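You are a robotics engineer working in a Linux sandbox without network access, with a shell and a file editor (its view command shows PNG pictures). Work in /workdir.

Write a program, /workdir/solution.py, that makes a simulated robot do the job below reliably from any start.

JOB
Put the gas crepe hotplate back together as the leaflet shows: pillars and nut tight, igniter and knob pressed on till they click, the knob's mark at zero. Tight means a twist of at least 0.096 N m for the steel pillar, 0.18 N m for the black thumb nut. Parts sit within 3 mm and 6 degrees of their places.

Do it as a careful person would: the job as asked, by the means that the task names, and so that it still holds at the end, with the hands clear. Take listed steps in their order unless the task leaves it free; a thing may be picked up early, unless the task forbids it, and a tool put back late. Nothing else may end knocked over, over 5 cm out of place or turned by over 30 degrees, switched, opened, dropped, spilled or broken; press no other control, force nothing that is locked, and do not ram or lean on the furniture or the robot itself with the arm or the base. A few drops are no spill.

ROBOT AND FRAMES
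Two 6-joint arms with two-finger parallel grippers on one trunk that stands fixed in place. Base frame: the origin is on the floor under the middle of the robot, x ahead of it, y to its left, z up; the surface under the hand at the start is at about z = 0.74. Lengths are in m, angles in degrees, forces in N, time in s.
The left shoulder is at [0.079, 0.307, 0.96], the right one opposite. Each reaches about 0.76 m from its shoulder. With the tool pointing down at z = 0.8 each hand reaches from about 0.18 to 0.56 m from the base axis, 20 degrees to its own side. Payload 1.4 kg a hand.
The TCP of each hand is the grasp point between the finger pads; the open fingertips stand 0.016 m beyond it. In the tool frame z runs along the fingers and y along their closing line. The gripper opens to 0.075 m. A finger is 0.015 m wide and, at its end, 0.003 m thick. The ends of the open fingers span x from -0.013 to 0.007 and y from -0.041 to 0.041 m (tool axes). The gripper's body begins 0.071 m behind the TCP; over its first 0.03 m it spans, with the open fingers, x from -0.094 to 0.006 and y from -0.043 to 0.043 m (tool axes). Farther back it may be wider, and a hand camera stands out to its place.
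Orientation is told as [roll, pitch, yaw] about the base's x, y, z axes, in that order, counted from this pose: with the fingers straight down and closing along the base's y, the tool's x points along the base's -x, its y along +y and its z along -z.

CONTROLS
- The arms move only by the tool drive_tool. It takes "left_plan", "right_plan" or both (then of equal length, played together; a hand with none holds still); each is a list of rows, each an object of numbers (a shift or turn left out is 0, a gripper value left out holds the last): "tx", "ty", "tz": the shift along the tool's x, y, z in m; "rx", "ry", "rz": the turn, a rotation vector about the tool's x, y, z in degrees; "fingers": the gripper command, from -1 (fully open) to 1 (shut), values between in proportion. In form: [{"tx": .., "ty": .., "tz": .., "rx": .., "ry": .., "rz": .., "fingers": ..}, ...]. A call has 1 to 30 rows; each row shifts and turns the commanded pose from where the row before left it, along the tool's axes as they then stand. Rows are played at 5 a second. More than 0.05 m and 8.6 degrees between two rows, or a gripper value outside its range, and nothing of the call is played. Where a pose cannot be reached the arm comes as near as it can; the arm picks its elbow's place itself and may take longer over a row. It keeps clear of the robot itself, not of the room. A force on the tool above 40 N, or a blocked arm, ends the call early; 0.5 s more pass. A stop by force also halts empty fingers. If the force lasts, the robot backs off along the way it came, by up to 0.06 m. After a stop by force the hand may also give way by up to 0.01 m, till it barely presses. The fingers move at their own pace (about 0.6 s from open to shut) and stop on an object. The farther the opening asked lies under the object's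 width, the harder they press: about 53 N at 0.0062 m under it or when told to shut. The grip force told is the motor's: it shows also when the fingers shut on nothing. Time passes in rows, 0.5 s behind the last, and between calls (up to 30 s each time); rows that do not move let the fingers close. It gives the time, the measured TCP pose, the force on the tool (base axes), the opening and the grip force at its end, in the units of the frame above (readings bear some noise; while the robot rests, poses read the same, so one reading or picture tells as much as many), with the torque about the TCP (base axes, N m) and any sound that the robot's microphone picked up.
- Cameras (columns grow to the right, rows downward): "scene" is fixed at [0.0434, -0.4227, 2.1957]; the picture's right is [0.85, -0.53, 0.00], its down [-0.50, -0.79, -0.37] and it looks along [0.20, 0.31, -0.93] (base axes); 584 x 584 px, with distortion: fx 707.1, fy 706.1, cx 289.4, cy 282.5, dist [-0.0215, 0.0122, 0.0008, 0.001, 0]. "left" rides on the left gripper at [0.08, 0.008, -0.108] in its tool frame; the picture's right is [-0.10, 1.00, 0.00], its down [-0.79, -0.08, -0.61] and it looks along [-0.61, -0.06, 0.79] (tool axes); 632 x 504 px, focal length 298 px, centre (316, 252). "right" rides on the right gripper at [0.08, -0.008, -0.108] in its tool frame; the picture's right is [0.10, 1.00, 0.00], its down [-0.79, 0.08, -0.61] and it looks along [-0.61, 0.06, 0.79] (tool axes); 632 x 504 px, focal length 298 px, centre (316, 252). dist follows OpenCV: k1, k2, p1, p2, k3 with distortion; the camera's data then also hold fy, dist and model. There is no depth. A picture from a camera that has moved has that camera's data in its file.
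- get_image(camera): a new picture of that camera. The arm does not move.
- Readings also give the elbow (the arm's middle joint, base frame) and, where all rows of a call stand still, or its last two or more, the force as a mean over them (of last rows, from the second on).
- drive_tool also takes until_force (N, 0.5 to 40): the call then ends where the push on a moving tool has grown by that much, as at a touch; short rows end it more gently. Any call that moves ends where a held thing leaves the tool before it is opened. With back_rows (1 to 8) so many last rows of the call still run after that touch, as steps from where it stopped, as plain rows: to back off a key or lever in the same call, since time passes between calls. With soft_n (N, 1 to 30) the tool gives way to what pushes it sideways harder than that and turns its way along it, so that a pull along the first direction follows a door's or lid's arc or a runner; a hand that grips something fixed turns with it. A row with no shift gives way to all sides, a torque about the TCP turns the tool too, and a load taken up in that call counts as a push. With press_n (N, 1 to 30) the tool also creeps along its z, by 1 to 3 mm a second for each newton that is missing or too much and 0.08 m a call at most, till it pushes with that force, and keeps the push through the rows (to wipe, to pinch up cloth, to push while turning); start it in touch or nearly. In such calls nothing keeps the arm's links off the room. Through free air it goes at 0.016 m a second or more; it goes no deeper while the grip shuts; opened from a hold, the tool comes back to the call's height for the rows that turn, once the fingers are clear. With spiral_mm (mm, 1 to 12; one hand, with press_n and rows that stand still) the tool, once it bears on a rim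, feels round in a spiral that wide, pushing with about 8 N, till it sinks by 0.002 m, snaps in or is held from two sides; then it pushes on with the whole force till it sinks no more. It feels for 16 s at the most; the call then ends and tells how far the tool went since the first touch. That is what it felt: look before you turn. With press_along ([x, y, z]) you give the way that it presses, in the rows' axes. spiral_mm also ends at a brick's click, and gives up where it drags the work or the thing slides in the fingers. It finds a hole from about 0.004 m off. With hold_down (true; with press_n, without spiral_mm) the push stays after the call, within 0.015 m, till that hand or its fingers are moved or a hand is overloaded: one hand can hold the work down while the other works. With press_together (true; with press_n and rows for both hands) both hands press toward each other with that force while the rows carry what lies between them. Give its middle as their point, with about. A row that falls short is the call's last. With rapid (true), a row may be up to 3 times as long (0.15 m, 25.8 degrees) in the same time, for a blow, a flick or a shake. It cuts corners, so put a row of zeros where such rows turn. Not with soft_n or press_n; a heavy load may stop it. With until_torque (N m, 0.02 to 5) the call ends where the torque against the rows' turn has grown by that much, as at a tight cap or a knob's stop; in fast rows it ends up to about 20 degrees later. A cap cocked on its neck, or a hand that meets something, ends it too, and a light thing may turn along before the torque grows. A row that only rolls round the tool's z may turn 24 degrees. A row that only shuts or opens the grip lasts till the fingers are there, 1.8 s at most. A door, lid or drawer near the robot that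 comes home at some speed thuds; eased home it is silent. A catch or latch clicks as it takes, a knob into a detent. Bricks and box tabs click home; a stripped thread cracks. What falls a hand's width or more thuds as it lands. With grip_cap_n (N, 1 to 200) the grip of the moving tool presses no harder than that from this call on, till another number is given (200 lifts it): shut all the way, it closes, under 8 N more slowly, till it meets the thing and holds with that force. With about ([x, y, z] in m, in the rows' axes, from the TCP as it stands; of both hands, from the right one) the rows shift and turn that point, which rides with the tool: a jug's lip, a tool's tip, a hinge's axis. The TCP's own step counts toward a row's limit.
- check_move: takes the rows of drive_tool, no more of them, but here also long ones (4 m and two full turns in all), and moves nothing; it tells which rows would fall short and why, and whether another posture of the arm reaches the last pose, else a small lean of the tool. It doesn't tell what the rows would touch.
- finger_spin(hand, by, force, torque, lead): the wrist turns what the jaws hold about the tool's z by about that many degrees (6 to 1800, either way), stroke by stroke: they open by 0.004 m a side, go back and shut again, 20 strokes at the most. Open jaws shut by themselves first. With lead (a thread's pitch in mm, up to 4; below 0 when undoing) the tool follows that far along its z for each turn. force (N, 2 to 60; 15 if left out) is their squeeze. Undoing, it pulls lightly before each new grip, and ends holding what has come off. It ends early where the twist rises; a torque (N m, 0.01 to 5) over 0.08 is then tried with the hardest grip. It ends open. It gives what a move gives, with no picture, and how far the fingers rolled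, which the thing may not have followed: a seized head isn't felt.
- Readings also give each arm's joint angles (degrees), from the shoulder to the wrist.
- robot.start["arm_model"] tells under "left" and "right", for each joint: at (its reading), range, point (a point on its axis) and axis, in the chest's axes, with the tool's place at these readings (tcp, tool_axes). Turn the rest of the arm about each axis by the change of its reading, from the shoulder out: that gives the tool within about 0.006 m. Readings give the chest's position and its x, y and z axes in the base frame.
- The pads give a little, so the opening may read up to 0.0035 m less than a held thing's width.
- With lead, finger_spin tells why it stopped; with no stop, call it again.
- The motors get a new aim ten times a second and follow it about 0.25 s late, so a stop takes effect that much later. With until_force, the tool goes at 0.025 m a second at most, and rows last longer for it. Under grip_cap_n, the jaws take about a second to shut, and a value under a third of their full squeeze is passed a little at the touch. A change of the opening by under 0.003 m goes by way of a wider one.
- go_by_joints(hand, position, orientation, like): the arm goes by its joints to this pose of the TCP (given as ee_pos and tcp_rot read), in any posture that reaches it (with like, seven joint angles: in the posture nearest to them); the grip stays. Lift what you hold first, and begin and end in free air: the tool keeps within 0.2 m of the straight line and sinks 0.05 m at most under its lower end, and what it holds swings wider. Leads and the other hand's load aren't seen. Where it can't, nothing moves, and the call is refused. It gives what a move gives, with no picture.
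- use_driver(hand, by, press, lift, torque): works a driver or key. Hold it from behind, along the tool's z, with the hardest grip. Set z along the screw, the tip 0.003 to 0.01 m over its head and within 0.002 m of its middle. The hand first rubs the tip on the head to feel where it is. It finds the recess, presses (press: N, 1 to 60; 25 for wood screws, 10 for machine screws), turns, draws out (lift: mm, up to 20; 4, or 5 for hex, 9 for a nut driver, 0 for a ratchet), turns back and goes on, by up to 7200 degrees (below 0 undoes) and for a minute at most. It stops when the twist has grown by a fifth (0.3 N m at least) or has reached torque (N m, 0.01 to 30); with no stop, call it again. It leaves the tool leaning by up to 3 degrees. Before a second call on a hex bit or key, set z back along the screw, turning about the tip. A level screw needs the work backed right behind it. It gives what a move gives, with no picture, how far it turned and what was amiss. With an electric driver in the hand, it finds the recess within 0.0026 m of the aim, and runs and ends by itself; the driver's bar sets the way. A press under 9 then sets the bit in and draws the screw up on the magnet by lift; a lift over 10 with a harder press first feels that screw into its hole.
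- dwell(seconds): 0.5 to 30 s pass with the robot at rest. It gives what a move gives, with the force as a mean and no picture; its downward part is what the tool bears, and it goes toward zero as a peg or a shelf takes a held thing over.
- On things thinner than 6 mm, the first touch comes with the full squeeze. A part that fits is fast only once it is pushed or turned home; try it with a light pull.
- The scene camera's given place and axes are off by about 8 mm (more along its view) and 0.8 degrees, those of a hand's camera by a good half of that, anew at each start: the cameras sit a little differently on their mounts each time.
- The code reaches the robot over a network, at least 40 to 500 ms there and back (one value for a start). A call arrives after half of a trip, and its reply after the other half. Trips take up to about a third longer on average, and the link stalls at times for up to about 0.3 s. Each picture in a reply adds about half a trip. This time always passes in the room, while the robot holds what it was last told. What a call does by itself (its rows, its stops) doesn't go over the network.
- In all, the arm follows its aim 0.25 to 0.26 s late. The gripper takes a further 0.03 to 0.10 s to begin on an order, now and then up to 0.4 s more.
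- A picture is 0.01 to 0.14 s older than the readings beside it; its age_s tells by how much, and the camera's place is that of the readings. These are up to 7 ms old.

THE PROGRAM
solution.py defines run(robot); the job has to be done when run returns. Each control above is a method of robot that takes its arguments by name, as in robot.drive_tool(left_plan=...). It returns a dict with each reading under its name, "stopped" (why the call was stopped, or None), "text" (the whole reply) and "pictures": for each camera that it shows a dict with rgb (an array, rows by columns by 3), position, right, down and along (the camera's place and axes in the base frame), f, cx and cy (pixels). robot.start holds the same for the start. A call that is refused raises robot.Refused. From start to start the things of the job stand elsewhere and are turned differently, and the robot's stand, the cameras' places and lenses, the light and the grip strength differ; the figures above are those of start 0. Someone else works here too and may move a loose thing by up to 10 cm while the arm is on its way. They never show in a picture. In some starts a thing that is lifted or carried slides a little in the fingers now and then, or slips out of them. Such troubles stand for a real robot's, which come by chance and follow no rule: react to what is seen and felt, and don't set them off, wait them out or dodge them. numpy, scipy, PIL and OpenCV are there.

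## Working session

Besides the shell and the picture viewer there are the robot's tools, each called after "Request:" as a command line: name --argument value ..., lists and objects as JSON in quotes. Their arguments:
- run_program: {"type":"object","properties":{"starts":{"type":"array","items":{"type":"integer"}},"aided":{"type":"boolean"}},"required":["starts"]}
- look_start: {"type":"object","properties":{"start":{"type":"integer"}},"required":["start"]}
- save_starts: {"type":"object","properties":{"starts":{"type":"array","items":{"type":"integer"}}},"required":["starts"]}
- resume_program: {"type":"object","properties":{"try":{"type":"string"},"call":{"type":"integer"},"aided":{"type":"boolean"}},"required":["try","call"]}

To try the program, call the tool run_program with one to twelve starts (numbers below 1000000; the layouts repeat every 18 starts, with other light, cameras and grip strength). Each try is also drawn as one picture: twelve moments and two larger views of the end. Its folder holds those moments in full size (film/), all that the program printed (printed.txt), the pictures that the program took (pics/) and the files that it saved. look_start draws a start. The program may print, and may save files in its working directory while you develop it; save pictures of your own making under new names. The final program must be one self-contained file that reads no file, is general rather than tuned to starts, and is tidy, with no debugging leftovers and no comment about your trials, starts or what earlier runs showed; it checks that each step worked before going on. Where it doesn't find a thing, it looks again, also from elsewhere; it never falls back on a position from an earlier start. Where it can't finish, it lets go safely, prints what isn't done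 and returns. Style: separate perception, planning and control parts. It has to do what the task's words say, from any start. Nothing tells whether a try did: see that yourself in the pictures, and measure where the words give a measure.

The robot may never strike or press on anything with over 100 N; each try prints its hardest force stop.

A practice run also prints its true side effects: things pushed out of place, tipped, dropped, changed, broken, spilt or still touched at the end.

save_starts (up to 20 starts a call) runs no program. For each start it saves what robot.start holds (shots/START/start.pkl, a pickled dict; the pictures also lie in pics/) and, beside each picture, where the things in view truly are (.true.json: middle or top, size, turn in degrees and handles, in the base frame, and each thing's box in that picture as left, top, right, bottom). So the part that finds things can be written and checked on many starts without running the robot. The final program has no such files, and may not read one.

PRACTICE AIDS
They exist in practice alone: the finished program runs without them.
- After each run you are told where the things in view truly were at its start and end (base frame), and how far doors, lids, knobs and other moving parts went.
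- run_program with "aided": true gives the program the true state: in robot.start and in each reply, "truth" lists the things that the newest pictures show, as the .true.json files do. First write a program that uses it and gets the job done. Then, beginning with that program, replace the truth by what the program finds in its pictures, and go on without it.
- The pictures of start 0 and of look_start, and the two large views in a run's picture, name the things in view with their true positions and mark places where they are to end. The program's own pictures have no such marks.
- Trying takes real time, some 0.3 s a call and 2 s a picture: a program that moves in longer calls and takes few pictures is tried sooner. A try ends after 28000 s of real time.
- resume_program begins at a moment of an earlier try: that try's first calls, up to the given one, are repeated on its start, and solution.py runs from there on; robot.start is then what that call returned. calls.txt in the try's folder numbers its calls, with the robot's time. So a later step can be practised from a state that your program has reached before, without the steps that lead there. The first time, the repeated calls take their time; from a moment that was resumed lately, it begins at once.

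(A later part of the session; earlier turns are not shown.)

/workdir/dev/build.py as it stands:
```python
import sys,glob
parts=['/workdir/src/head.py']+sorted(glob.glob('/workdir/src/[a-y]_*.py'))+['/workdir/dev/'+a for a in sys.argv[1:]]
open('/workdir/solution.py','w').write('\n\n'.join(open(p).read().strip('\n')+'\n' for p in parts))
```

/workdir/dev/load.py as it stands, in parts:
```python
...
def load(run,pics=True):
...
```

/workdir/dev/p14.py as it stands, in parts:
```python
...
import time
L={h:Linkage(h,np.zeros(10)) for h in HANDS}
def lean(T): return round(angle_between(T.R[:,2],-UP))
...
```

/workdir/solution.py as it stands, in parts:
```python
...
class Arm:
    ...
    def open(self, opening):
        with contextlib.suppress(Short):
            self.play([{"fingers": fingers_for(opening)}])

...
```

```bash
cd /workdir/dev; sed -n 177,219p ../src/a_kin.py; sed 's/L={h:Linkage(h,np.zeros(10)) for h in HANDS}/L={h:Linkage(h,np.eye(10)[3]*4.5) for h in HANDS}/' p14.py > p14o.py; (timeout 280 python3 p14o.py all 0 1 5 7 11 12 13 6 3 > /tmp/o_a.txt 2>&1 &); timeout 280 python3 p14o.py all 4 8 9 10 14 15 16 17 > /tmp/o_b.txt 2>&1; sleep 15; cat /tmp/o_a.txt /tmp/o_b.txt | python3 -c "
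import sys,re
for l in sys.stdin:
    w=l.split(); print(w[0],[x for x in w[1:] if 'NONE' in x or '[-,-]' in x or max([float(c) for c in re.findall(r'\((.*?)\)',x)]+[0])>11])"
```

```text
class Linkage:
    """An arm's true kinematics, between its joint readings and the tool's real pose.

    The errors are six joint offsets, and the shift (mm) and tilt (degrees) of the arm's footing.
    The drift is what a picture has shown of the remaining error at the present place."""

    TIP = Pose([0.0006, 0.0, 0.0018])

    def __init__(self, hand, errors, drift=Pose()):
        self.hand, self.offsets = hand, errors[:6]
        tilted = Pose().turned(rot_vec([errors[8], errors[9] - 0.8, 0]), arm_base(hand))
        self.footing = drift @ tilted.shifted([0.002 + errors[6] / 1000, errors[7] / 1000, 0])
        self.unfooting, self.untip = self.footing.inv(), self.TIP.inv()

    def deviation(self, q):
        """True minus read angles: the offsets and the sag under the arm's own weight."""
        upper, fore, lean, side, roll = np.radians([q[1], q[1] + q[2] - FOREARM_BEND, 180 - q[1] - q[2] - q[3], q[4] - 90, q[5]])
        wrist = math.sin(lean) - 0.1 * math.cos(lean) * math.cos(roll)
        return self.offsets + [0, 0.2 + 0.34 * (math.sin(upper) + 0.6 * math.sin(fore) + 0.17 * math.sin(lean)), 0.18,
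                               0.58 * wrist + 0.15 * math.tanh(12 * wrist), -0.38 * math.cos(lean) * math.sin(side), 0]

    def pose(self, q):
        return self.footing @ forward(self.hand, q + self.deviation(q)) @ self.TIP

    def joints(self, pose):
        q = inverse(self.hand, self.unfooting @ pose @ self.untip)
        return q - self.deviation(q - self.offsets)

    def limits(self, q):
        """The least and the greatest readings. The wrist's offset brings its stop nearer, the more so the straighter the elbow is."""
        early = max(self.offsets[3], 0.0) * np.interp(q[2], (30, 48, 80), (2.8, 1.9, 0.7))
        return JOINT_RANGE[:, 0], JOINT_RANGE[:, 1] - [0, 0, 0, early, 0, 0]

    def clamped(self, q):
        low, high = self.limits(q)
        return np.clip(q, low + 0.8, high - 0.8)

    def margin(self, q):
        """Degrees left to the nearest joint limit or to the stretched elbow."""
        low, high = self.limits(q)
        return float(min((q - low).min(), (high - q).min(), (q[2] - FOREARM_BEND - 8) / 2))


0 []
1 []
5 []
7 []
11 []
12 []
13 ['nut:rD63/63(14.1)>r54/54(8.4)>r10/10(0.6)[80@44,135@20]']
6 []
3 ['sle:rD65/65(12.8)>r50/50(8.7)>l30/30(1.8)']
4 []
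8 ['pil:l50/50(13.1)[35@50,20@55]']
9 ['pil:Ll13/70(11.2)>r0/0(0.0)[110@30,200@0]']
10 []
14 []
15 ['sle:rD65/65(14.9)>r54/54(10.4)>l30/30(1.8)']
16 []
17 []
```

```bash
cd /workdir/dev; python3 build.py rec.py exE.py mode.py; python3 names.py | grep undefined; cp -r ../src /tmp/src_bak_1450; python3 -c "import ast;ast.parse(open('/workdir/solution.py').read())"; tail -3 ../solution.py; df -h /workdir | tail -1
```

```text
def MODE(job,B): pass
/dev/vda        252G  6.4G   75G   8% /
```

Request:
run_program --starts '[212,213,214,215,216,217,218,219,220,221,222,223]' --aided true

```text
start 212: the program ran to its end; ended at 1757 s after 717 calls; force stops 0; side effects: none; picture: runs/026_start212/film.png
truly, at the start (base frame, m): hotplate body middle [0.471, 0.081, 0.787], turned -92.0 degrees; blue drip shield middle [0.729, -0.153, 0.749], turned -2.0 degrees; copper sleeve middle [0.624, -0.315, 0.75], turned 87.0 degrees; star burner middle [0.428, -0.391, 0.751], turned -100.0 degrees; brass flame cap middle [0.309, -0.143, 0.748], turned 49.0 degrees; brass flame cap middle [0.543, -0.098, 0.748], turned -96.0 degrees; brass flame cap middle [0.382, -0.146, 0.748], turned -17.0 degrees; brass flame cap middle [0.694, 0.017, 0.748], turned 16.0 degrees; brass flame cap middle [0.459, -0.074, 0.748], turned 61.0 degrees; brass flame cap middle [0.354, -0.229, 0.748], turned -23.0 degrees; baking plate middle [0.536, 0.351, 0.762], turned -88.0 degrees; steel pillar middle [0.361, 0.564, 0.774], turned 6.0 degrees; steel pillar middle [0.265, 0.54, 0.774], turned -2.0 degrees; steel pillar middle [0.286, 0.392, 0.749], turned -87.0 degrees; white igniter middle [0.363, 0.347, 0.781], turned 174.0 degrees; black thumb nut middle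 [0.518, -0.205, 0.748], turned 53.0 degrees
truly, at the end (base frame, m): hotplate body middle [0.471, 0.081, 0.787], turned -92.0 degrees; blue drip shield middle [0.491, 0.08, 0.789], turned -12.0 degrees; star burner middle [0.491, 0.08, 0.814], turned -92.0 degrees; brass flame cap middle [0.442, 0.111, 0.824], turned 17.0 degrees; baking plate middle [0.491, 0.082, 0.863], turned -91.0 degrees; steel pillar middle [0.445, 0.166, 0.814], turned -2.0 degrees; steel pillar middle [0.439, -0.002, 0.814], turned 15.0 degrees; white igniter middle [0.394, 0.084, 0.81], turned 169.0 degrees; gas knob middle [0.341, 0.085, 0.791], turned -92.0 degrees; peg board middle [0.349, 0.401, 0.75], turned -95.0 degrees; caramel pot middle [0.34, -0.765, 0.749], turned -90.0 degrees; rolled jam pancake middle [0.44, -0.75, 0.752], turned -95.0 degrees
done 1756.8 []

start 213: the program ran to its end; ended at 2045 s after 879 calls; force stops 0; side effects: none; picture: runs/026_start213/film.png
truly, at the start (base frame, m): hotplate body middle [0.536, 0.02, 0.787], turned -87.0 degrees; blue drip shield middle [0.589, -0.219, 0.749], turned -89.0 degrees; copper sleeve middle [0.79, -0.133, 0.75], turned -99.0 degrees; star burner middle [0.514, -0.426, 0.751], turned -138.0 degrees; brass flame cap middle [0.363, -0.154, 0.748], turned 37.0 degrees; brass flame cap middle [0.391, -0.289, 0.748], turned 28.0 degrees; brass flame cap middle [0.415, -0.164, 0.748], turned -53.0 degrees; brass flame cap middle [0.334, -0.042, 0.748], turned -34.0 degrees; brass flame cap middle [0.347, -0.217, 0.748], turned 100.0 degrees; brass flame cap middle [0.349, -0.361, 0.748], turned -115.0 degrees; baking plate middle [0.564, 0.344, 0.762], turned -93.0 degrees; steel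 pillar middle [0.35, 0.525, 0.774], turned -46.0 degrees; steel pillar middle [0.408, 0.412, 0.786], turned -84.0 degrees; steel pillar middle [0.326, 0.321, 0.774], turned -40.0 degrees; white igniter middle [0.323, 0.286, 0.748], turned -92.0 degrees; black thumb nut middle [0.766, -0.206, 0.748], turned -150.0 degrees
truly, at the end (base frame, m): hotplate body middle [0.536, 0.021, 0.787], turned -87.0 degrees; blue drip shield middle [0.557, 0.023, 0.789], turned -26.0 degrees; copper sleeve middle [0.556, 0.023, 0.794], turned -136.0 degrees; star burner middle [0.556, 0.022, 0.814], turned -147.0 degrees; brass flame cap middle [0.56, -0.037, 0.824], turned 143.0 degrees; brass flame cap middle [0.506, -0.01, 0.824], turned -51.0 degrees; baking plate middle [0.556, 0.024, 0.863], turned -86.0 degrees; steel pillar middle [0.513, -0.064, 0.814], turned -77.0 degrees; steel pillar middle [0.503, 0.104, 0.814], turned 0.0 degrees; steel pillar middle [0.653, 0.028, 0.814], turned -98.0 degrees; white igniter middle [0.459, 0.017, 0.81], turned 109.0 degrees; gas knob middle [0.406, 0.014, 0.791], turned -85.0 degrees; peg board middle [0.385, 0.37, 0.75], turned -90.0 degrees
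done 2045.2 []

start 214: the program ran to its end; ended at 1921 s after 810 calls; force stops 0; side effects: none; picture: runs/026_start214/film.png
truly, at the start (base frame, m): hotplate body middle [0.537, 0.176, 0.787], turned -89.0 degrees; blue drip shield middle [0.768, -0.165, 0.749], turned 6.0 degrees; copper sleeve middle [0.792, -0.288, 0.75], turned -105.0 degrees; star burner middle [0.522, -0.324, 0.751], turned -89.0 degrees; brass flame cap middle [0.444, 0.017, 0.748], turned -7.0 degrees; brass flame cap middle [0.362, -0.023, 0.748], turned -43.0 degrees; brass flame cap middle [0.567, -0.124, 0.748], turned 158.0 degrees; brass flame cap middle [0.421, -0.193, 0.748], turned -4.0 degrees; brass flame cap middle [0.55, -0.068, 0.748], turned -15.0 degrees; brass flame cap middle [0.384, -0.115, 0.748], turned 102.0 degrees; baking plate middle [0.579, 0.497, 0.762], turned 82.0 degrees; steel pillar middle [0.414, 0.577, 0.774], turned -25.0 degrees; steel pillar middle [0.362, 0.559, 0.786], turned 30.0 degrees; steel pillar middle [0.415, 0.449, 0.774], turned 168.0 degrees; white igniter middle [0.313, 0.378, 0.769], turned -163.0 degrees; black thumb nut middle [0.68, -0.041, 0.748], turned -58.0 degrees
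truly, at the end (base frame, m): hotplate body middle [0.537, 0.176, 0.787], turned -88.0 degrees; blue drip shield middle [0.558, 0.177, 0.789], turned 65.0 degrees; star burner middle [0.558, 0.176, 0.814], turned -86.0 degrees; baking plate middle [0.558, 0.178, 0.863], turned 91.0 degrees; steel pillar middle [0.507, 0.259, 0.814], turned -18.0 degrees; steel pillar middle [0.511, 0.091, 0.814], turned 115.0 degrees; white igniter middle [0.46, 0.174, 0.81], turned -164.0 degrees; gas knob middle [0.407, 0.173, 0.791], turned -89.0 degrees; peg board middle [0.371, 0.46, 0.75], turned -90.0 degrees; caramel pot middle [0.39, -0.715, 0.749], turned -90.0 degrees; rolled jam pancake middle [0.49, -0.7, 0.752], turned -95.0 degrees
done 1921.2 []

start 215: the program ran to its end; ended at 1755 s after 762 calls; force stops 0; side effects: none; picture: runs/026_start215/film.png
truly, at the start (base frame, m): hotplate body middle [0.533, -0.083, 0.787], turned -87.0 degrees; blue drip shield middle [0.631, -0.343, 0.749], turned -84.0 degrees; copper sleeve middle [0.726, -0.51, 0.75], turned -148.0 degrees; star burner middle [0.439, -0.518, 0.751], turned -79.0 degrees; brass flame cap middle [0.415, -0.272, 0.748], turned 180.0 degrees; brass flame cap middle [0.347, -0.344, 0.748], turned -41.0 degrees; brass flame cap middle [0.325, -0.135, 0.748], turned -75.0 degrees; brass flame cap middle [0.512, -0.288, 0.748], turned 91.0 degrees; brass flame cap middle [0.456, -0.315, 0.748], turned 97.0 degrees; brass flame cap middle [0.432, -0.379, 0.748], turned -150.0 degrees; baking plate middle [0.573, 0.198, 0.762], turned -93.0 degrees; steel pillar middle [0.353, 0.408, 0.774], turned -161.0 degrees; steel pillar middle [0.367, 0.324, 0.786], turned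 -89.0 degrees; steel pillar middle [0.353, 0.29, 0.774], turned -2.0 degrees; white igniter middle [0.309, 0.196, 0.769], turned -147.0 degrees; black thumb nut middle [0.609, -0.541, 0.748], turned -137.0 degrees
truly, at the end (base frame, m): hotplate body middle [0.533, -0.083, 0.787], turned -87.0 degrees; blue drip shield middle [0.553, -0.082, 0.789], turned -42.0 degrees; star burner middle [0.552, -0.083, 0.814], turned -87.0 degrees; brass flame cap middle [0.499, -0.055, 0.824], turned -17.0 degrees; baking plate middle [0.554, -0.081, 0.863], turned -84.0 degrees; steel pillar middle [0.509, -0.169, 0.814], turned -156.0 degrees; steel pillar middle [0.5, -0.001, 0.814], turned 126.0 degrees; white igniter middle [0.456, -0.087, 0.81], turned 166.0 degrees; gas knob middle [0.403, -0.09, 0.791], turned -89.0 degrees; peg board middle [0.39, 0.277, 0.75], turned -94.0 degrees
done 1755.0 []

start 216: the program ran to its end; ended at 1652 s after 646 calls; force stops 0; side effects: none; picture: runs/026_start216/film.png
truly, at the start (base frame, m): hotplate body middle [0.408, 0.067, 0.787], turned -92.0 degrees; blue drip shield middle [0.512, -0.169, 0.749], turned -88.0 degrees; copper sleeve middle [0.634, -0.005, 0.75], turned 78.0 degrees; star burner middle [0.448, -0.4, 0.751], turned -59.0 degrees; brass flame cap middle [0.327, -0.124, 0.748], turned -176.0 degrees; brass flame cap middle [0.38, -0.264, 0.748], turned -52.0 degrees; brass flame cap middle [0.258, -0.313, 0.748], turned -155.0 degrees; brass flame cap middle [0.378, -0.134, 0.748], turned 66.0 degrees; brass flame cap middle [0.244, -0.243, 0.748], turned -178.0 degrees; brass flame cap middle [0.274, -0.131, 0.748], turned 90.0 degrees; baking plate middle [0.479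, 0.351, 0.762], turned -86.0 degrees; steel pillar middle [0.257, 0.546, 0.774], turned -48.0 degrees; steel pillar middle [0.315, 0.428, 0.749], turned 110.0 degrees; steel pillar middle [0.227, 0.395, 0.786], turned 112.0 degrees; white igniter middle [0.242, 0.283, 0.769], turned -87.0 degrees; black thumb nut middle [0.581, -0.318, 0.748], turned -3.0 degrees
truly, at the end (base frame, m): hotplate body middle [0.407, 0.067, 0.787], turned -92.0 degrees; blue drip shield middle [0.428, 0.067, 0.789], turned -90.0 degrees; star burner middle [0.427, 0.067, 0.814], turned -33.0 degrees; baking plate middle [0.429, 0.068, 0.863], turned -92.0 degrees; steel pillar middle [0.382, 0.152, 0.814], turned -44.0 degrees; steel pillar middle [0.376, -0.016, 0.814], turned 106.0 degrees; white igniter middle [0.331, 0.07, 0.81], turned -89.0 degrees; gas knob middle [0.278, 0.073, 0.791], turned -94.0 degrees; peg board middle [0.252, 0.411, 0.75], turned -92.0 degrees; caramel pot middle [0.29, -0.765, 0.749], turned -90.0 degrees; rolled jam pancake middle [0.39, -0.75, 0.752], turned -95.0 degrees; rolled ham galette middle [0.49, -0.75, 0.752], turned -82.0 degrees
done 1651.8 []

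start 217: the program ran to its end; ended at 1698 s after 712 calls; force stops 0; side effects: none; picture: runs/026_start217/film.png
truly, at the start (base frame, m): hotplate body middle [0.425, 0.175, 0.787], turned -90.0 degrees; blue drip shield middle [0.49, -0.07, 0.749], turned -94.0 degrees; copper sleeve middle [0.684, -0.225, 0.75], turned -142.0 degrees; star burner middle [0.386, -0.28, 0.751], turned -160.0 degrees; brass flame cap middle [0.228, 0.061, 0.748], turned 123.0 degrees; brass flame cap middle [0.357, 0.021, 0.748], turned -142.0 degrees; brass flame cap middle [0.335, -0.163, 0.748], turned 95.0 degrees; brass flame cap middle [0.207, 0.005, 0.748], turned -65.0 degrees; brass flame cap middle [0.336, -0.08, 0.748], turned -179.0 degrees; brass flame cap middle [0.295, -0.027, 0.748], turned 7.0 degrees; baking plate middle [0.486, 0.461, 0.762], turned -90.0 degrees; steel pillar middle [0.289, 0.638, 0.774], turned 165.0 degrees; steel pillar middle [0.217, 0.522, 0.774], turned 101.0 degrees; steel pillar middle [0.257, 0.505, 0.786], turned -70.0 degrees; white igniter middle [0.337, 0.483, 0.769], turned 72.0 degrees; black thumb nut middle [0.699, 0.031, 0.748], turned 82.0 degrees
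truly, at the end (base frame, m): hotplate body middle [0.425, 0.175, 0.787], turned -90.0 degrees; blue drip shield middle [0.445, 0.175, 0.789], turned 39.0 degrees; star burner middle [0.445, 0.175, 0.814], turned -90.0 degrees; baking plate middle [0.444, 0.176, 0.863], turned -89.0 degrees; steel pillar middle [0.396, 0.091, 0.814], turned 165.0 degrees; steel pillar middle [0.396, 0.259, 0.814], turned 102.0 degrees; white igniter middle [0.348, 0.175, 0.81], turned 72.0 degrees; gas knob middle [0.295, 0.175, 0.791], turned -90.0 degrees; peg board middle [0.276, 0.508, 0.75], turned -93.0 degrees; caramel pot middle [0.29, -0.665, 0.749], turned -90.0 degrees; rolled jam pancake middle [0.39, -0.65, 0.752], turned -95.0 degrees; rolled ham galette middle [0.49, -0.65, 0.752], turned -82.0 degrees; brown takeaway box inner wall middle [0.41, -0.798, 0.741], turned to -0.0 degrees (shut 90.0, open 0.0)
truly, parts that move: brown takeaway box inner wall turns from 90 (shut) to 0 (open) degrees: -0 at the start, -0 to -0 on the way, -0 at the end
done 1697.7 []

start 218: the program ran to its end; ended at 2517 s after 1134 calls; force stops 0; side effects: none; picture: runs/026_start218/film.png
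truly, at the start (base frame, m): hotplate body middle [0.642, 0.011, 0.787], turned -89.0 degrees; blue drip shield middle [0.706, -0.22, 0.749], turned -78.0 degrees; copper sleeve middle [0.49, -0.307, 0.75], turned -92.0 degrees; star burner middle [0.547, -0.491, 0.751], turned 41.0 degrees; brass flame cap middle [0.496, -0.186, 0.748], turned 69.0 degrees; brass flame cap middle [0.576, -0.229, 0.748], turned 73.0 degrees; brass flame cap middle [0.429, -0.293, 0.748], turned 174.0 degrees; brass flame cap middle [0.438, -0.039, 0.748], turned 155.0 degrees; brass flame cap middle [0.498, -0.245, 0.748], turned 137.0 degrees; brass flame cap middle [0.556, -0.281, 0.748], turned -26.0 degrees; baking plate middle [0.658, 0.275, 0.762], turned -90.0 degrees; steel pillar middle [0.596, 0.432, 0.774], turned -141.0 degrees; steel pillar middle [0.493, 0.357, 0.774], turned -35.0 degrees; steel pillar middle [0.481, 0.289, 0.786], turned 167.0 degrees; white igniter middle [0.486, 0.245, 0.781], turned 82.0 degrees; black thumb nut middle [0.713, -0.386, 0.748], turned 109.0 degrees
truly, at the end (base frame, m): hotplate body middle [0.614, 0.028, 0.787], turned -88.0 degrees; blue drip shield middle [0.635, 0.029, 0.789], turned -114.0 degrees; copper sleeve middle [0.635, 0.028, 0.794], turned -33.0 degrees; star burner middle [0.635, 0.028, 0.814], turned 33.0 degrees; brass flame cap middle [0.632, 0.087, 0.824], turned -78.0 degrees; brass flame cap middle [0.583, 0.055, 0.824], turned -5.0 degrees; baking plate middle [0.634, 0.028, 0.863], turned -87.0 degrees; steel pillar middle [0.589, -0.058, 0.814], turned -71.0 degrees; steel pillar middle [0.583, 0.11, 0.814], turned -87.0 degrees; steel pillar middle [0.731, 0.032, 0.814], turned 153.0 degrees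; white igniter middle [0.538, 0.025, 0.81], turned 85.0 degrees; gas knob middle [0.485, 0.022, 0.791], turned -86.0 degrees; peg board middle [0.452, 0.313, 0.75], turned -86.0 degrees
done 2516.4 []

start 219: the program ran to its end; ended at 1958 s after 866 calls; force stops 0; side effects: none; picture: runs/026_start219/film.png
truly, at the start (base frame, m): hotplate body middle [0.525, 0.025, 0.787], turned -90.0 degrees; blue drip shield middle [0.602, -0.2, 0.749], turned 12.0 degrees; copper sleeve middle [0.751, -0.057, 0.75], turned 139.0 degrees; star burner middle [0.407, -0.415, 0.751], turned -24.0 degrees; brass flame cap middle [0.373, -0.128, 0.748], turned -80.0 degrees; brass flame cap middle [0.428, -0.174, 0.748], turned -16.0 degrees; brass flame cap middle [0.331, -0.079, 0.748], turned 110.0 degrees; brass flame cap middle [0.326, 0.013, 0.748], turned -114.0 degrees; brass flame cap middle [0.37, -0.272, 0.748], turned 145.0 degrees; brass flame cap middle [0.533, -0.368, 0.748], turned -129.0 degrees; baking plate middle [0.58, 0.352, 0.762], turned -95.0 degrees; steel pillar middle [0.361, 0.482, 0.774], turned 173.0 degrees; steel pillar middle [0.416, 0.388, 0.774], turned -92.0 degrees; steel pillar middle [0.31, 0.365, 0.774], turned -78.0 degrees; white igniter middle [0.314, 0.269, 0.748], turned -86.0 degrees; black thumb nut middle [0.74, -0.237, 0.748], turned 23.0 degrees
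truly, at the end (base frame, m): hotplate body middle [0.525, 0.025, 0.787], turned -90.0 degrees; blue drip shield middle [0.545, 0.026, 0.789], turned 60.0 degrees; copper sleeve middle [0.545, 0.025, 0.794], turned 140.0 degrees; star burner middle [0.544, 0.025, 0.814], turned -30.0 degrees; brass flame cap middle [0.544, -0.034, 0.824], turned -79.0 degrees; brass flame cap middle [0.493, -0.004, 0.824], turned 83.0 degrees; baking plate middle [0.545, 0.024, 0.863], turned -90.0 degrees; steel pillar middle [0.497, -0.059, 0.814], turned 95.0 degrees; steel pillar middle [0.642, 0.025, 0.814], turned -144.0 degrees; steel pillar middle [0.496, 0.109, 0.814], turned -12.0 degrees; white igniter middle [0.448, 0.025, 0.81], turned 133.0 degrees; gas knob middle [0.395, 0.025, 0.791], turned -92.0 degrees
done 1957.8 []

start 220: the program ran to its end; ended at 1638 s after 711 calls; force stops 0; side effects: none; picture: runs/026_start220/film.png
truly, at the start (base frame, m): hotplate body middle [0.475, -0.025, 0.787], turned -90.0 degrees; blue drip shield middle [0.545, -0.26, 0.749], turned -90.0 degrees; copper sleeve middle [0.642, -0.504, 0.75], turned -8.0 degrees; star burner middle [0.393, -0.474, 0.751], turned -118.0 degrees; brass flame cap middle [0.394, -0.348, 0.748], turned -107.0 degrees; brass flame cap middle [0.263, 0.042, 0.748], turned 84.0 degrees; brass flame cap middle [0.375, -0.197, 0.748], turned 2.0 degrees; brass flame cap middle [0.755, -0.173, 0.748], turned -24.0 degrees; brass flame cap middle [0.684, -0.074, 0.748], turned 76.0 degrees; brass flame cap middle [0.331, -0.272, 0.748], turned 27.0 degrees; baking plate middle [0.514, 0.295, 0.762], turned -81.0 degrees; steel pillar middle [0.32, 0.436, 0.774],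 turned -28.0 degrees; steel pillar middle [0.319, 0.337, 0.786], turned -8.0 degrees; steel pillar middle [0.274, 0.304, 0.774], turned -73.0 degrees; white igniter middle [0.321, 0.175, 0.769], turned 75.0 degrees; black thumb nut middle [0.607, -0.405, 0.748], turned -17.0 degrees
truly, at the end (base frame, m): hotplate body middle [0.475, -0.025, 0.787], turned -90.0 degrees; blue drip shield middle [0.495, -0.025, 0.789], turned -10.0 degrees; copper sleeve middle [0.495, -0.024, 0.794], turned -7.0 degrees; star burner middle [0.494, -0.025, 0.814], turned 30.0 degrees; brass flame cap middle [0.444, 0.005, 0.824], turned 33.0 degrees; brass flame cap middle [0.546, -0.054, 0.824], turned 13.0 degrees; brass flame cap middle [0.444, -0.055, 0.824], turned -24.0 degrees; brass flame cap middle [0.495, -0.084, 0.824], turned 147.0 degrees; baking plate middle [0.495, -0.024, 0.863], turned -90.0 degrees; steel pillar middle [0.447, -0.109, 0.814], turned 49.0 degrees; steel pillar middle [0.446, 0.059, 0.814], turned -6.0 degrees; steel pillar middle [0.592, -0.024, 0.814], turned -173.0 degrees; white igniter middle [0.398, -0.025, 0.81], turned 75.0 degrees; gas knob middle [0.345, -0.025, 0.791], turned -90.0 degrees; peg board middle [0.327, 0.304, 0.75], turned -93.0 degrees
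done 1637.9 []

start 221: the program ran to its end; ended at 1503 s after 653 calls; force stops 0; side effects: none; picture: runs/026_start221/film.png
truly, at the start (base frame, m): hotplate body middle [0.385, 0.135, 0.787], turned -91.0 degrees; blue drip shield middle [0.472, -0.145, 0.749], turned -91.0 degrees; copper sleeve middle [0.258, -0.132, 0.75], turned -68.0 degrees; star burner middle [0.3, -0.245, 0.751], turned -78.0 degrees; brass flame cap middle [0.317, -0.052, 0.748], turned -103.0 degrees; brass flame cap middle [0.231, -0.07, 0.748], turned 90.0 degrees; brass flame cap middle [0.587, -0.026, 0.748], turned 171.0 degrees; brass flame cap middle [0.627, -0.28, 0.748], turned -103.0 degrees; baking plate middle [0.415, 0.465, 0.762], turned -92.0 degrees; steel pillar middle [0.163, 0.553, 0.774], turned 150.0 degrees; steel pillar middle [0.181, 0.476, 0.774], turned 82.0 degrees; steel pillar middle [0.264, 0.452, 0.774], turned -4.0 degrees; white igniter middle [0.19, 0.339, 0.769], turned -179.0 degrees; black thumb nut middle [0.451, -0.293, 0.748], turned -99.0 degrees; gas knob middle [0.266, 0.299, 0.751], turned 176.0 degrees; peg board middle [0.222, 0.46, 0.75], turned -90.0 degrees
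truly, at the end (base frame, m): hotplate body middle [0.385, 0.135, 0.787], turned -91.0 degrees; blue drip shield middle [0.404, 0.135, 0.789], turned 49.0 degrees; star burner middle [0.405, 0.134, 0.814], turned -151.0 degrees; baking plate middle [0.405, 0.135, 0.863], turned -91.0 degrees; steel pillar middle [0.355, 0.052, 0.814], turned 159.0 degrees; steel pillar middle [0.357, 0.22, 0.814], turned -76.0 degrees; steel pillar middle [0.502, 0.134, 0.814], turned 50.0 degrees; white igniter middle [0.308, 0.136, 0.81], turned 161.0 degrees; gas knob middle [0.255, 0.137, 0.791], turned -91.0 degrees; peg board middle [0.222, 0.46, 0.75], turned -90.0 degrees; rolled jam pancake middle [0.34, -0.7, 0.752], turned -95.0 degrees; caramel pot middle [0.24, -0.715, 0.749], turned -90.0 degrees; rolled ham galette middle [0.44, -0.7, 0.752], turned -82.0 degrees
done 1502.6 []

start 222: the program ran to its end; ended at 1985 s after 746 calls; force stops 0; side effects: none; picture: runs/026_start222/film.png
truly, at the start (base frame, m): hotplate body middle [0.443, 0.188, 0.787], turned -93.0 degrees; blue drip shield middle [0.482, -0.044, 0.749], turned -84.0 degrees; copper sleeve middle [0.597, -0.216, 0.75], turned -170.0 degrees; star burner middle [0.286, -0.23, 0.751], turned 35.0 degrees; brass flame cap middle [0.218, 0.135, 0.748], turned 1.0 degrees; brass flame cap middle [0.228, 0.027, 0.748], turned -139.0 degrees; brass flame cap middle [0.309, -0.072, 0.748], turned 134.0 degrees; brass flame cap middle [0.639, 0.028, 0.748], turned -88.0 degrees; brass flame cap middle [0.433, -0.276, 0.748], turned 95.0 degrees; brass flame cap middle [0.427, -0.22, 0.748], turned -71.0 degrees; baking plate middle [0.474, 0.492, 0.762], turned -82.0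 degrees; steel pillar middle [0.225, 0.583, 0.774], turned 99.0 degrees; steel pillar middle [0.286, 0.555, 0.786], turned -172.0 degrees; steel pillar middle [0.211, 0.502, 0.774], turned -167.0 degrees; white igniter middle [0.292, 0.468, 0.781], turned -13.0 degrees; black thumb nut middle [0.693, -0.038, 0.748], turned 38.0 degrees
truly, at the end (base frame, m): hotplate body middle [0.443, 0.188, 0.787], turned -92.0 degrees; blue drip shield middle [0.463, 0.187, 0.789], turned 39.0 degrees; copper sleeve middle [0.464, 0.187, 0.794], turned -33.0 degrees; star burner middle [0.464, 0.187, 0.814], turned 147.0 degrees; brass flame cap middle [0.466, 0.246, 0.824], turned -169.0 degrees; brass flame cap middle [0.415, 0.218, 0.824], turned 163.0 degrees; baking plate middle [0.464, 0.187, 0.863], turned -91.0 degrees; steel pillar middle [0.411, 0.105, 0.814], turned 101.0 degrees; steel pillar middle [0.418, 0.273, 0.814], turned -169.0 degrees; steel pillar middle [0.56, 0.183, 0.814], turned -67.0 degrees; white igniter middle [0.366, 0.191, 0.81], turned -16.0 degrees; gas knob middle [0.313, 0.193, 0.791], turned -93.0 degrees; peg board middle [0.286, 0.503, 0.75], turned -85.0 degrees; caramel pot middle [0.29, -0.665, 0.749], turned -90.0 degrees; rolled jam pancake middle [0.39, -0.65, 0.752], turned -95.0 degrees; rolled ham galette middle [0.49, -0.65, 0.752], turned -82.0 degrees
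done 1984.8 []

start 223: the program ran to its end; ended at 1658 s after 735 calls; force stops 0; side effects: none; picture: runs/026_start223/film.png
truly, at the start (base frame, m): hotplate body middle [0.425, 0.075, 0.787], turned -90.0 degrees; blue drip shield middle [0.419, -0.191, 0.749], turned -89.0 degrees; copper sleeve middle [0.449, -0.358, 0.75], turned -39.0 degrees; star burner middle [0.317, -0.372, 0.751], turned 15.0 degrees; brass flame cap middle [0.271, -0.093, 0.748], turned -56.0 degrees; brass flame cap middle [0.225, 0.043, 0.748], turned -20.0 degrees; brass flame cap middle [0.305, -0.216, 0.748], turned 144.0 degrees; brass flame cap middle [0.643, -0.268, 0.748], turned 160.0 degrees; brass flame cap middle [0.556, -0.103, 0.748], turned -58.0 degrees; brass flame cap middle [0.616, 0.1, 0.748], turned -173.0 degrees; baking plate middle [0.478, 0.351, 0.762], turned -83.0 degrees; steel pillar middle [0.401, 0.528, 0.774], turned 43.0 degrees; steel pillar middle [0.292, 0.488, 0.774], turned -78.0 degrees; steel pillar middle [0.264, 0.346, 0.786], turned 102.0 degrees; white igniter middle [0.226, 0.294, 0.748], turned 102.0 degrees; black thumb nut middle [0.678, -0.14, 0.748], turned -60.0 degrees
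truly, at the end (base frame, m): hotplate body middle [0.425, 0.075, 0.787], turned -90.0 degrees; blue drip shield middle [0.446, 0.075, 0.789], turned -69.0 degrees; copper sleeve middle [0.445, 0.075, 0.794], turned 122.0 degrees; star burner middle [0.445, 0.075, 0.814], turned -30.0 degrees; brass flame cap middle [0.445, 0.133, 0.824], turned 99.0 degrees; brass flame cap middle [0.394, 0.104, 0.824], turned 84.0 degrees; baking plate middle [0.446, 0.076, 0.863], turned -90.0 degrees; steel pillar middle [0.397, -0.009, 0.814], turned 69.0 degrees; steel pillar middle [0.396, 0.159, 0.814], turned -72.0 degrees; steel pillar middle [0.542, 0.075, 0.814], turned 9.0 degrees; white igniter middle [0.348, 0.075, 0.81], turned -75.0 degrees; gas knob middle [0.295, 0.075, 0.791], turned -90.0 degrees; peg board middle [0.27, 0.393, 0.75], turned -80.0 degrees; caramel pot middle [0.29, -0.765, 0.749], turned -90.0 degrees; rolled jam pancake middle [0.39, -0.75, 0.752], turned -95.0 degrees; rolled ham galette middle [0.49, -0.75, 0.752], turned -82.0 degrees
done 1657.8 []
```

```bash
cd /workdir; for s in $(seq 212 223); do echo "== $s (L$((s%18)))"; grep -E '!!|SLID|slant|retake|turn burner|== body' runs/026_start$s/trace.txt | grep -v retake | cut -c1-150; done
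```

```text
== 212 (L14)
305 812s in hand 0.27|0.51/86 [ 3.2  0.1  2.  -0.6 -0.6  1.8] SLID apart 12.4 rise 2.0 #44
499 1320s slant 0.5 
524 1362s in hand 0.35|0.66/29 [ 0.1  0.1 -0.1  0.1 -4.2  0. ] SLID apart 2.5 rise -0.1 #91
== 213 (L15)
351 892s in hand 0.31|0.60/80 [ 8.1  0.7 -3.3  0.1 -0.5  5.1] SLID apart 23.8 rise -3.3 #48
407 997s in hand 0.07|0.89/25 [ 1.4  0.2  3.5  0.2 -2.2  0. ] SLID apart 7.4 rise 3.5 #59
491 1172s !! the fingers do not get round a black thumb nut 
642 1584s == turn burner left [  4.9  13.9   0.    0.    0.  -14.3] 0.6530612244897953 
700 1692s in hand 0.32|0.53/29 [ 0.5  0.   0.8  0.  -3.6 -0. ] SLID apart 2.1 rise 0.8 #116
703 1700s slant 0.5 
== 214 (L16)
517 1322s in hand 0.13|0.67/28 [ 0.6  0.3  4.5 -0.3 -2.7 -0.1] SLID apart 9.4 rise 4.5 #86
569 1430s !! the right arm stopped: stopped in row 4 (right hand): the held thing left the tool; the commanded pose is now the measured one 
570 1430s !! the right arm stopped: stopped in row 1 (right hand): the held thing left the tool; the commanded pose is now the measured one 
603 1497s in hand 0.46|0.73/24 [-0.8  0.2  0.5 -0.1 -3.6 -0. ] SLID apart 3.3 rise 0.5 #113
680 1653s !! the left arm stopped: stopped in row 7 (left hand): the held thing left the tool; the commanded pose is now the measured one 
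759 1813s in hand 0.33|0.52/58 [-2.8 -1.1  4.3 -2.   2.4 -0.5] SLID apart 456.6 rise 4.3 #159
764 1827s in hand 0.30|0.72/53 [-0.4  3.  -9.1  3.9 -1.8 -1.1] SLID apart 406.1 rise -9.1 #160
== 215 (L17)
344 858s in hand 0.32|0.52/82 [ 0.3 -0.4 -3.1 -0.1 -0.7  0.1] SLID apart 8.1 rise -3.1 #44
380 927s in hand 0.00|0.79/25 [ 0.2  0.1 -3.6 -0.2 -0.2  0. ] SLID apart 8.2 rise -3.6 #51
737 1710s !! the gas knob sits askew 
== 216 (L0)
185 516s in hand 0.43|0.73/34 [-3.1 -1.2 -0.5 -1.   2.8 -0.2] SLID apart 2.7 rise -0.5 #23
== 217 (L1)
270 712s in hand 0.62|0.84/29 [ 0.2 -0.1 -1.2  0.2 -1.   0.1] SLID apart 2.3 rise -1.2 #27
292 752s in hand 0.28|0.55/81 [-5.7 -0.5 -3.8  0.  -0.1  3.7] SLID apart 21.3 rise -3.8 #33
353 876s !! a star burner is not where it was 
402 972s in hand 0.29|0.54/23 [ 0.2 -0.  -1.3  0.1 -2.9  0. ] SLID apart 3.9 rise -1.3 #56
515 1318s in hand 0.62|0.80/28 [ 0.2 -0.4  0.4 -0.1 -4.3 -0. ] SLID apart 1.9 rise 0.4 #80
587 1457s in hand 0.62|0.84/25 [-0.5 -0.1  1.8 -0.8 -3.5 -0.1] SLID apart 2.2 rise 1.8 #107
641 1556s in hand 0.08|0.69/57 [-3.8  1.4 -5.2  1.4  0.1 -2. ] SLID apart 34.1 rise -5.2 #125
== 218 (L2)
68 121s == body left 2.627440011054788 [-37.2  17.3   0. ] 
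102 204s in hand 0.56|0.85/23 [-0.2  0.6 -2.8  0.4  0.2  0. ] SLID apart 6.9 rise -2.8 #4
121 244s !! a steel pillar is not where it was 
133 262s !! a steel pillar is not where it was 
256 538s !! a steel pillar is not where it was 
467 1078s !! the right arm stopped: stopped in row 19 (right hand): the held thing left the tool; the commanded pose is now the measured one 
514 1175s in hand 0.20|0.46/74 [-8.4 -0.5  1.8 -2.   1.1 -4.8] SLID apart 13.3 rise 1.8 #48
557 1257s !! a blue drip shield has been moved 
576 1288s in hand 0.33|0.66/77 [-6.1  0.4 -1.9  0.2  1.3 -3.5] SLID apart 75.0 rise -1.9 #55
675 1484s !! the fingers do not get round a black thumb nut 
692 1518s !! the fingers do not get round a black thumb nut 
786 1798s !! a black thumb nut is not where it was 
789 1802s !! the left arm stopped: row 1 (row 1: the arm is stretched; short by 0.007 m and 0.0 degrees) 
845 1946s == turn burner left [  5.3  13.4   0.    0.    0.  -14. ] 1.5441300296963125 
908 2067s in hand 0.38|0.64/30 [ 0.2 -0.2 -0.4  0.1 -4.2 -0. ] SLID apart 3.2 rise -0.4 #101
994 2240s slant 3.0 
996 2242s slant 3.0 
1012 2270s in hand 0.40|0.64/31 [ 0.3 -0.6 -0.7 -0.2 -3.7  0. ] SLID apart 3.7 rise -0.7 #134
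1015 2278s slant 1.5 
1020 2285s slant 1.5 
1043 2328s slant 1.5 
1045 2332s slant 2.0 
1074 2393s in hand 0.07|0.79/53 [-3.4  3.2 -8.4  2.2 -7.5 -4.4] SLID apart 448.3 rise -8.4 #153
== 219 (L3)
325 800s in hand 0.29|0.57/78 [-7.6  0.8 -1.4 -0.8 -0.2 -5. ] SLID apart 29.1 rise -1.4 #48
381 907s in hand 0.04|0.82/25 [ 0.1 -0.2 -3.2 -0.  -0.2 -0. ] SLID apart 6.8 rise -3.2 #59
441 1018s !! the right arm stopped: stopped in row 1 (right hand): the held thing left the tool; the commanded pose is now the measured one 
639 1513s in hand 0.05|0.81/28 [-1.8  0.3  3.8 -0.   2.3 -0.1] SLID apart 8.8 rise 3.8 #115
788 1805s !! the baking plate sits askew 
804 1838s in hand 0.44|0.78/62 [ 5.2 -0.7 -5.1 -1.7 -2.  -1.5] SLID apart 150.5 rise -5.1 #163
== 220 (L4)
435 1120s in hand 0.47|0.84/16 [-0.8  0.   0.7  0.   3.   0. ] SLID apart 2.7 rise 0.7 #63
559 1353s in hand 0.44|0.69/36 [ 0.5  0.3 -2.  -0.1 -2.   0. ] SLID apart 3.7 rise -2.0 #103
== 221 (L5)
238 635s in hand 0.35|0.73/81 [ 6.4  0.1 -4.   0.1 -1.1 -3.8] SLID apart 17.4 rise -4.0 #32
325 796s !! a black thumb nut is not where it was 
434 1112s in hand 0.46|0.81/28 [ 1.5  0.1  1.   0.1 -4.3 -0. ] SLID apart 1.9 rise 1.0 #76
436 1114s !! the right arm stopped: stopped in row 3 (right hand): the held thing left the tool; the commanded pose is now the measured one 
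590 1391s in hand 0.60|0.80/56 [ 5.3  0.9 -5.2  1.8 -0.4  0.9] SLID apart 87.5 rise -5.2 #130
== 222 (L6)
238 704s in hand 0.30|0.61/83 [ 8.2 -0.5 -2.1  0.1 -0.7 -5.1] SLID apart 24.3 rise -2.1 #32
240 708s !! the left arm stopped: stopped in row 1 (left hand): the held thing left the tool; the commanded pose is now the measured one 
383 1042s in hand 0.09|0.54/21 [ 0.   0.  -2.   0.1 -1.9  0. ] SLID apart 5.1 rise -2.0 #64
385 1046s in hand 0.35|0.88/21 [ 0.4 -0.2  1.3 -0.5  6.   0.1] SLID apart 6.4 rise 1.3 #65
580 1611s !! a brass flame cap is not where it was 
== 223 (L7)
348 829s in hand 0.38|0.64/78 [ 5.4  0.1 -1.9  0.1 -0.6 -3.3] SLID apart 11.9 rise -1.9 #52
665 1525s in hand 0.36|0.57/55 [-3.8  2.4 -9.9  2.4 -4.3 -2.8] SLID apart 94.7 rise -9.9 #136
```

```bash
cd /workdir/dev; cat > z50.py <<'EOF'
import sys,pickle,glob,numpy as np,math
np.set_printoptions(precision=1,suppress=True,linewidth=200)
def entries(f):
    with open(f,'rb') as f:
        while True:
            try: yield pickle.load(f)
            except Exception: return
def rz(a): a=math.radians(a); return np.array([[math.cos(a),-math.sin(a),0],[math.sin(a),math.cos(a),0],[0,0,1]])
seats={'steel pillar':[(97,0),(-48.5,84),(-48.5,-84)],'white igniter':[(-97,0)],'blue drip shield':[(0,0)],'copper sleeve':[(0,0)],'star burner':[(0,0)],'black thumb nut':[(0,0)],
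 'brass flame cap':[(59*math.cos(math.radians(a)),59*math.sin(math.radians(a))) for a in range(30,360,60)],'baking plate':[(0,0)],'gas knob':[(-150,0)]}
for f in sorted(glob.glob('/workdir/runs/%s_start*/log.pkl'%sys.argv[1])):
    last={}; B=None
    for e in entries(f):
        if e[1]!='get_image': continue
        T=e[3].get('truth') or []
        for t in T:
            if t['name']=='hotplate body': B=t
        if B is None: continue
        R=rz(B['yaw']+90); c=np.array(B['centre'])*1000+R@[20.2,0,0]
        for t in T:
            if t['name'] in seats:
                p=R.T@(np.array(t['centre'])*1000-c)
                for k,s in enumerate(seats[t['name']]):
                    if np.hypot(*(p[:2]-s))<12 and t['foot_top_z'][0]>.77: last[t['name'],k]=(np.hypot(*(p[:2]-s)),t['foot_top_z'][0]*1000-740,t['tilt'],t['yaw']-B['yaw'],e[0])
    o=[]
    for n,S in seats.items():
        x=[]
        for k in range(len(S)):
            v=last.get((n,k)); per={'star burner':60,'baking plate':180,'gas knob':360}.get(n)
            x.append('?' if v is None else '%.1f/%.0f'%v[:2]+('T%d'%v[2] if v[2]>0 else '')+('Y%d'%((v[3]+per/2)%per-per/2) if per else ''))
        o.append(n.split()[-1][:3]+' '+' '.join(x))
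    print(f.split('start')[1][:3],' | '.join(o))
EOF
python3 z50.py 026
```

```text
212 pil 0.2/40 0.7/40 0.8/40 | ign 0.4/40 | shi 0.3/40 | sle 0.3/44 | bur 0.3/64Y0 | nut 0.3/82 | cap 0.7/76 0.8/76 1.0/76 0.4/76 0.4/76 0.2/76 | pla 1.7/101Y1 | kno 0.6/40Y0
213 pil 0.9/40 0.7/40 0.9/40 | ign 0.3/40 | shi 1.3/40 | sle 1.0/44 | bur 0.2/64Y0 | nut 1.0/82 | cap 0.4/76 0.1/76 0.4/76 0.7/76 0.8/76 0.4/76 | pla 2.0/101Y1 | kno ?
214 pil 1.1/40 1.2/40 0.7/40 | ign 0.7/40 | shi 0.9/40 | sle 1.1/44 | bur 1.1/64Y2 | nut 0.3/82 | cap 1.1/76 1.3/76 1.4/76 3.1/76 2.9/76 2.6/76 | pla 1.5/101Y-1 | kno 1.6/40Y-1
215 pil 0.1/40 0.5/40 0.6/40 | ign 0.3/40 | shi 0.2/40 | sle 0.2/44 | bur 1.6/64Y0 | nut 0.2/82 | cap 0.7/76 1.5/76 1.6/76 1.2/76 1.2/76 1.5/76 | pla 1.3/101Y3 | kno ?
216 pil 0.9/40 0.4/40 0.2/40 | ign 0.8/40 | shi 1.1/40 | sle 0.9/44 | bur 0.7/64Y-1 | nut 0.3/82 | cap 0.7/76 1.1/76 1.0/76 1.4/76 0.7/76 0.2/76 | pla 2.5/101Y0 | kno 1.6/40Y-2
217 pil 0.2/40 0.7/40 0.7/40 | ign 0.2/40 | shi 0.2/40 | sle 1.2/44 | bur 0.2/64Y0 | nut 0.2/82 | cap 0.6/76 0.2/76 0.5/76 0.5/76 0.2/76 0.9/76 | pla 1.6/101Y1 | kno 0.2/40Y0
218 pil 0.2/40 1.0/40 1.1/40 | ign 0.8/40 | shi 0.9/40 | sle 1.1/44 | bur 1.1/64Y1 | nut 0.7/82 | cap 0.8/76 0.7/76 1.7/76 2.3/76 1.9/76 0.7/76 | pla 0.7/101Y1 | kno ?
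219 pil 0.2/40 0.7/40 0.3/40 | ign 0.2/40 | shi 1.0/40 | sle 0.2/44 | bur 1.2/64Y0 | nut 0.2/82 | cap 1.4/76 0.2/76 1.2/76 1.2/76 1.2/76 0.6/76 | pla 1.0/101Y0 | kno ?
220 pil 1.0/40 0.7/40 0.3/40 | ign 0.2/40 | shi 0.2/40 | sle 1.0/44 | bur 1.2/64Y0 | nut 0.2/82 | cap 0.6/76 0.2/76 0.5/76 0.5/76 0.2/76 0.6/76 | pla 1.0/101Y0 | kno ?
221 pil 1.1/40 1.3/40 0.5/40 | ign 0.4/40 | shi 1.2/40 | sle 0.7/44 | bur 0.7/64Y0 | nut 0.4/82 | cap 0.3/76 0.7/76 1.1/76 1.2/76 0.7/76 1.3/76 | pla 0.4/101Y0 | kno 0.3/40Y0
222 pil 0.9/40 0.4/40 0.8/40 | ign 0.4/40 | shi 0.3/40 | sle 0.9/44 | bur 0.9/64Y-1 | nut 0.3/82 | cap 2.1/76 0.8/76 1.9/76 1.1/76 0.4/76 1.3/76 | pla 0.9/101Y1 | kno ?
223 pil 0.2/40 0.7/40 0.3/40 | ign 0.2/40 | shi 0.8/40 | sle 0.2/44 | bur 0.2/64Y0 | nut 0.2/82 | cap 0.6/76 1.0/76 0.5/76 0.5/76 0.2/76 0.9/76 | pla 1.3/101Y0 | kno 0.2/40Y0
```

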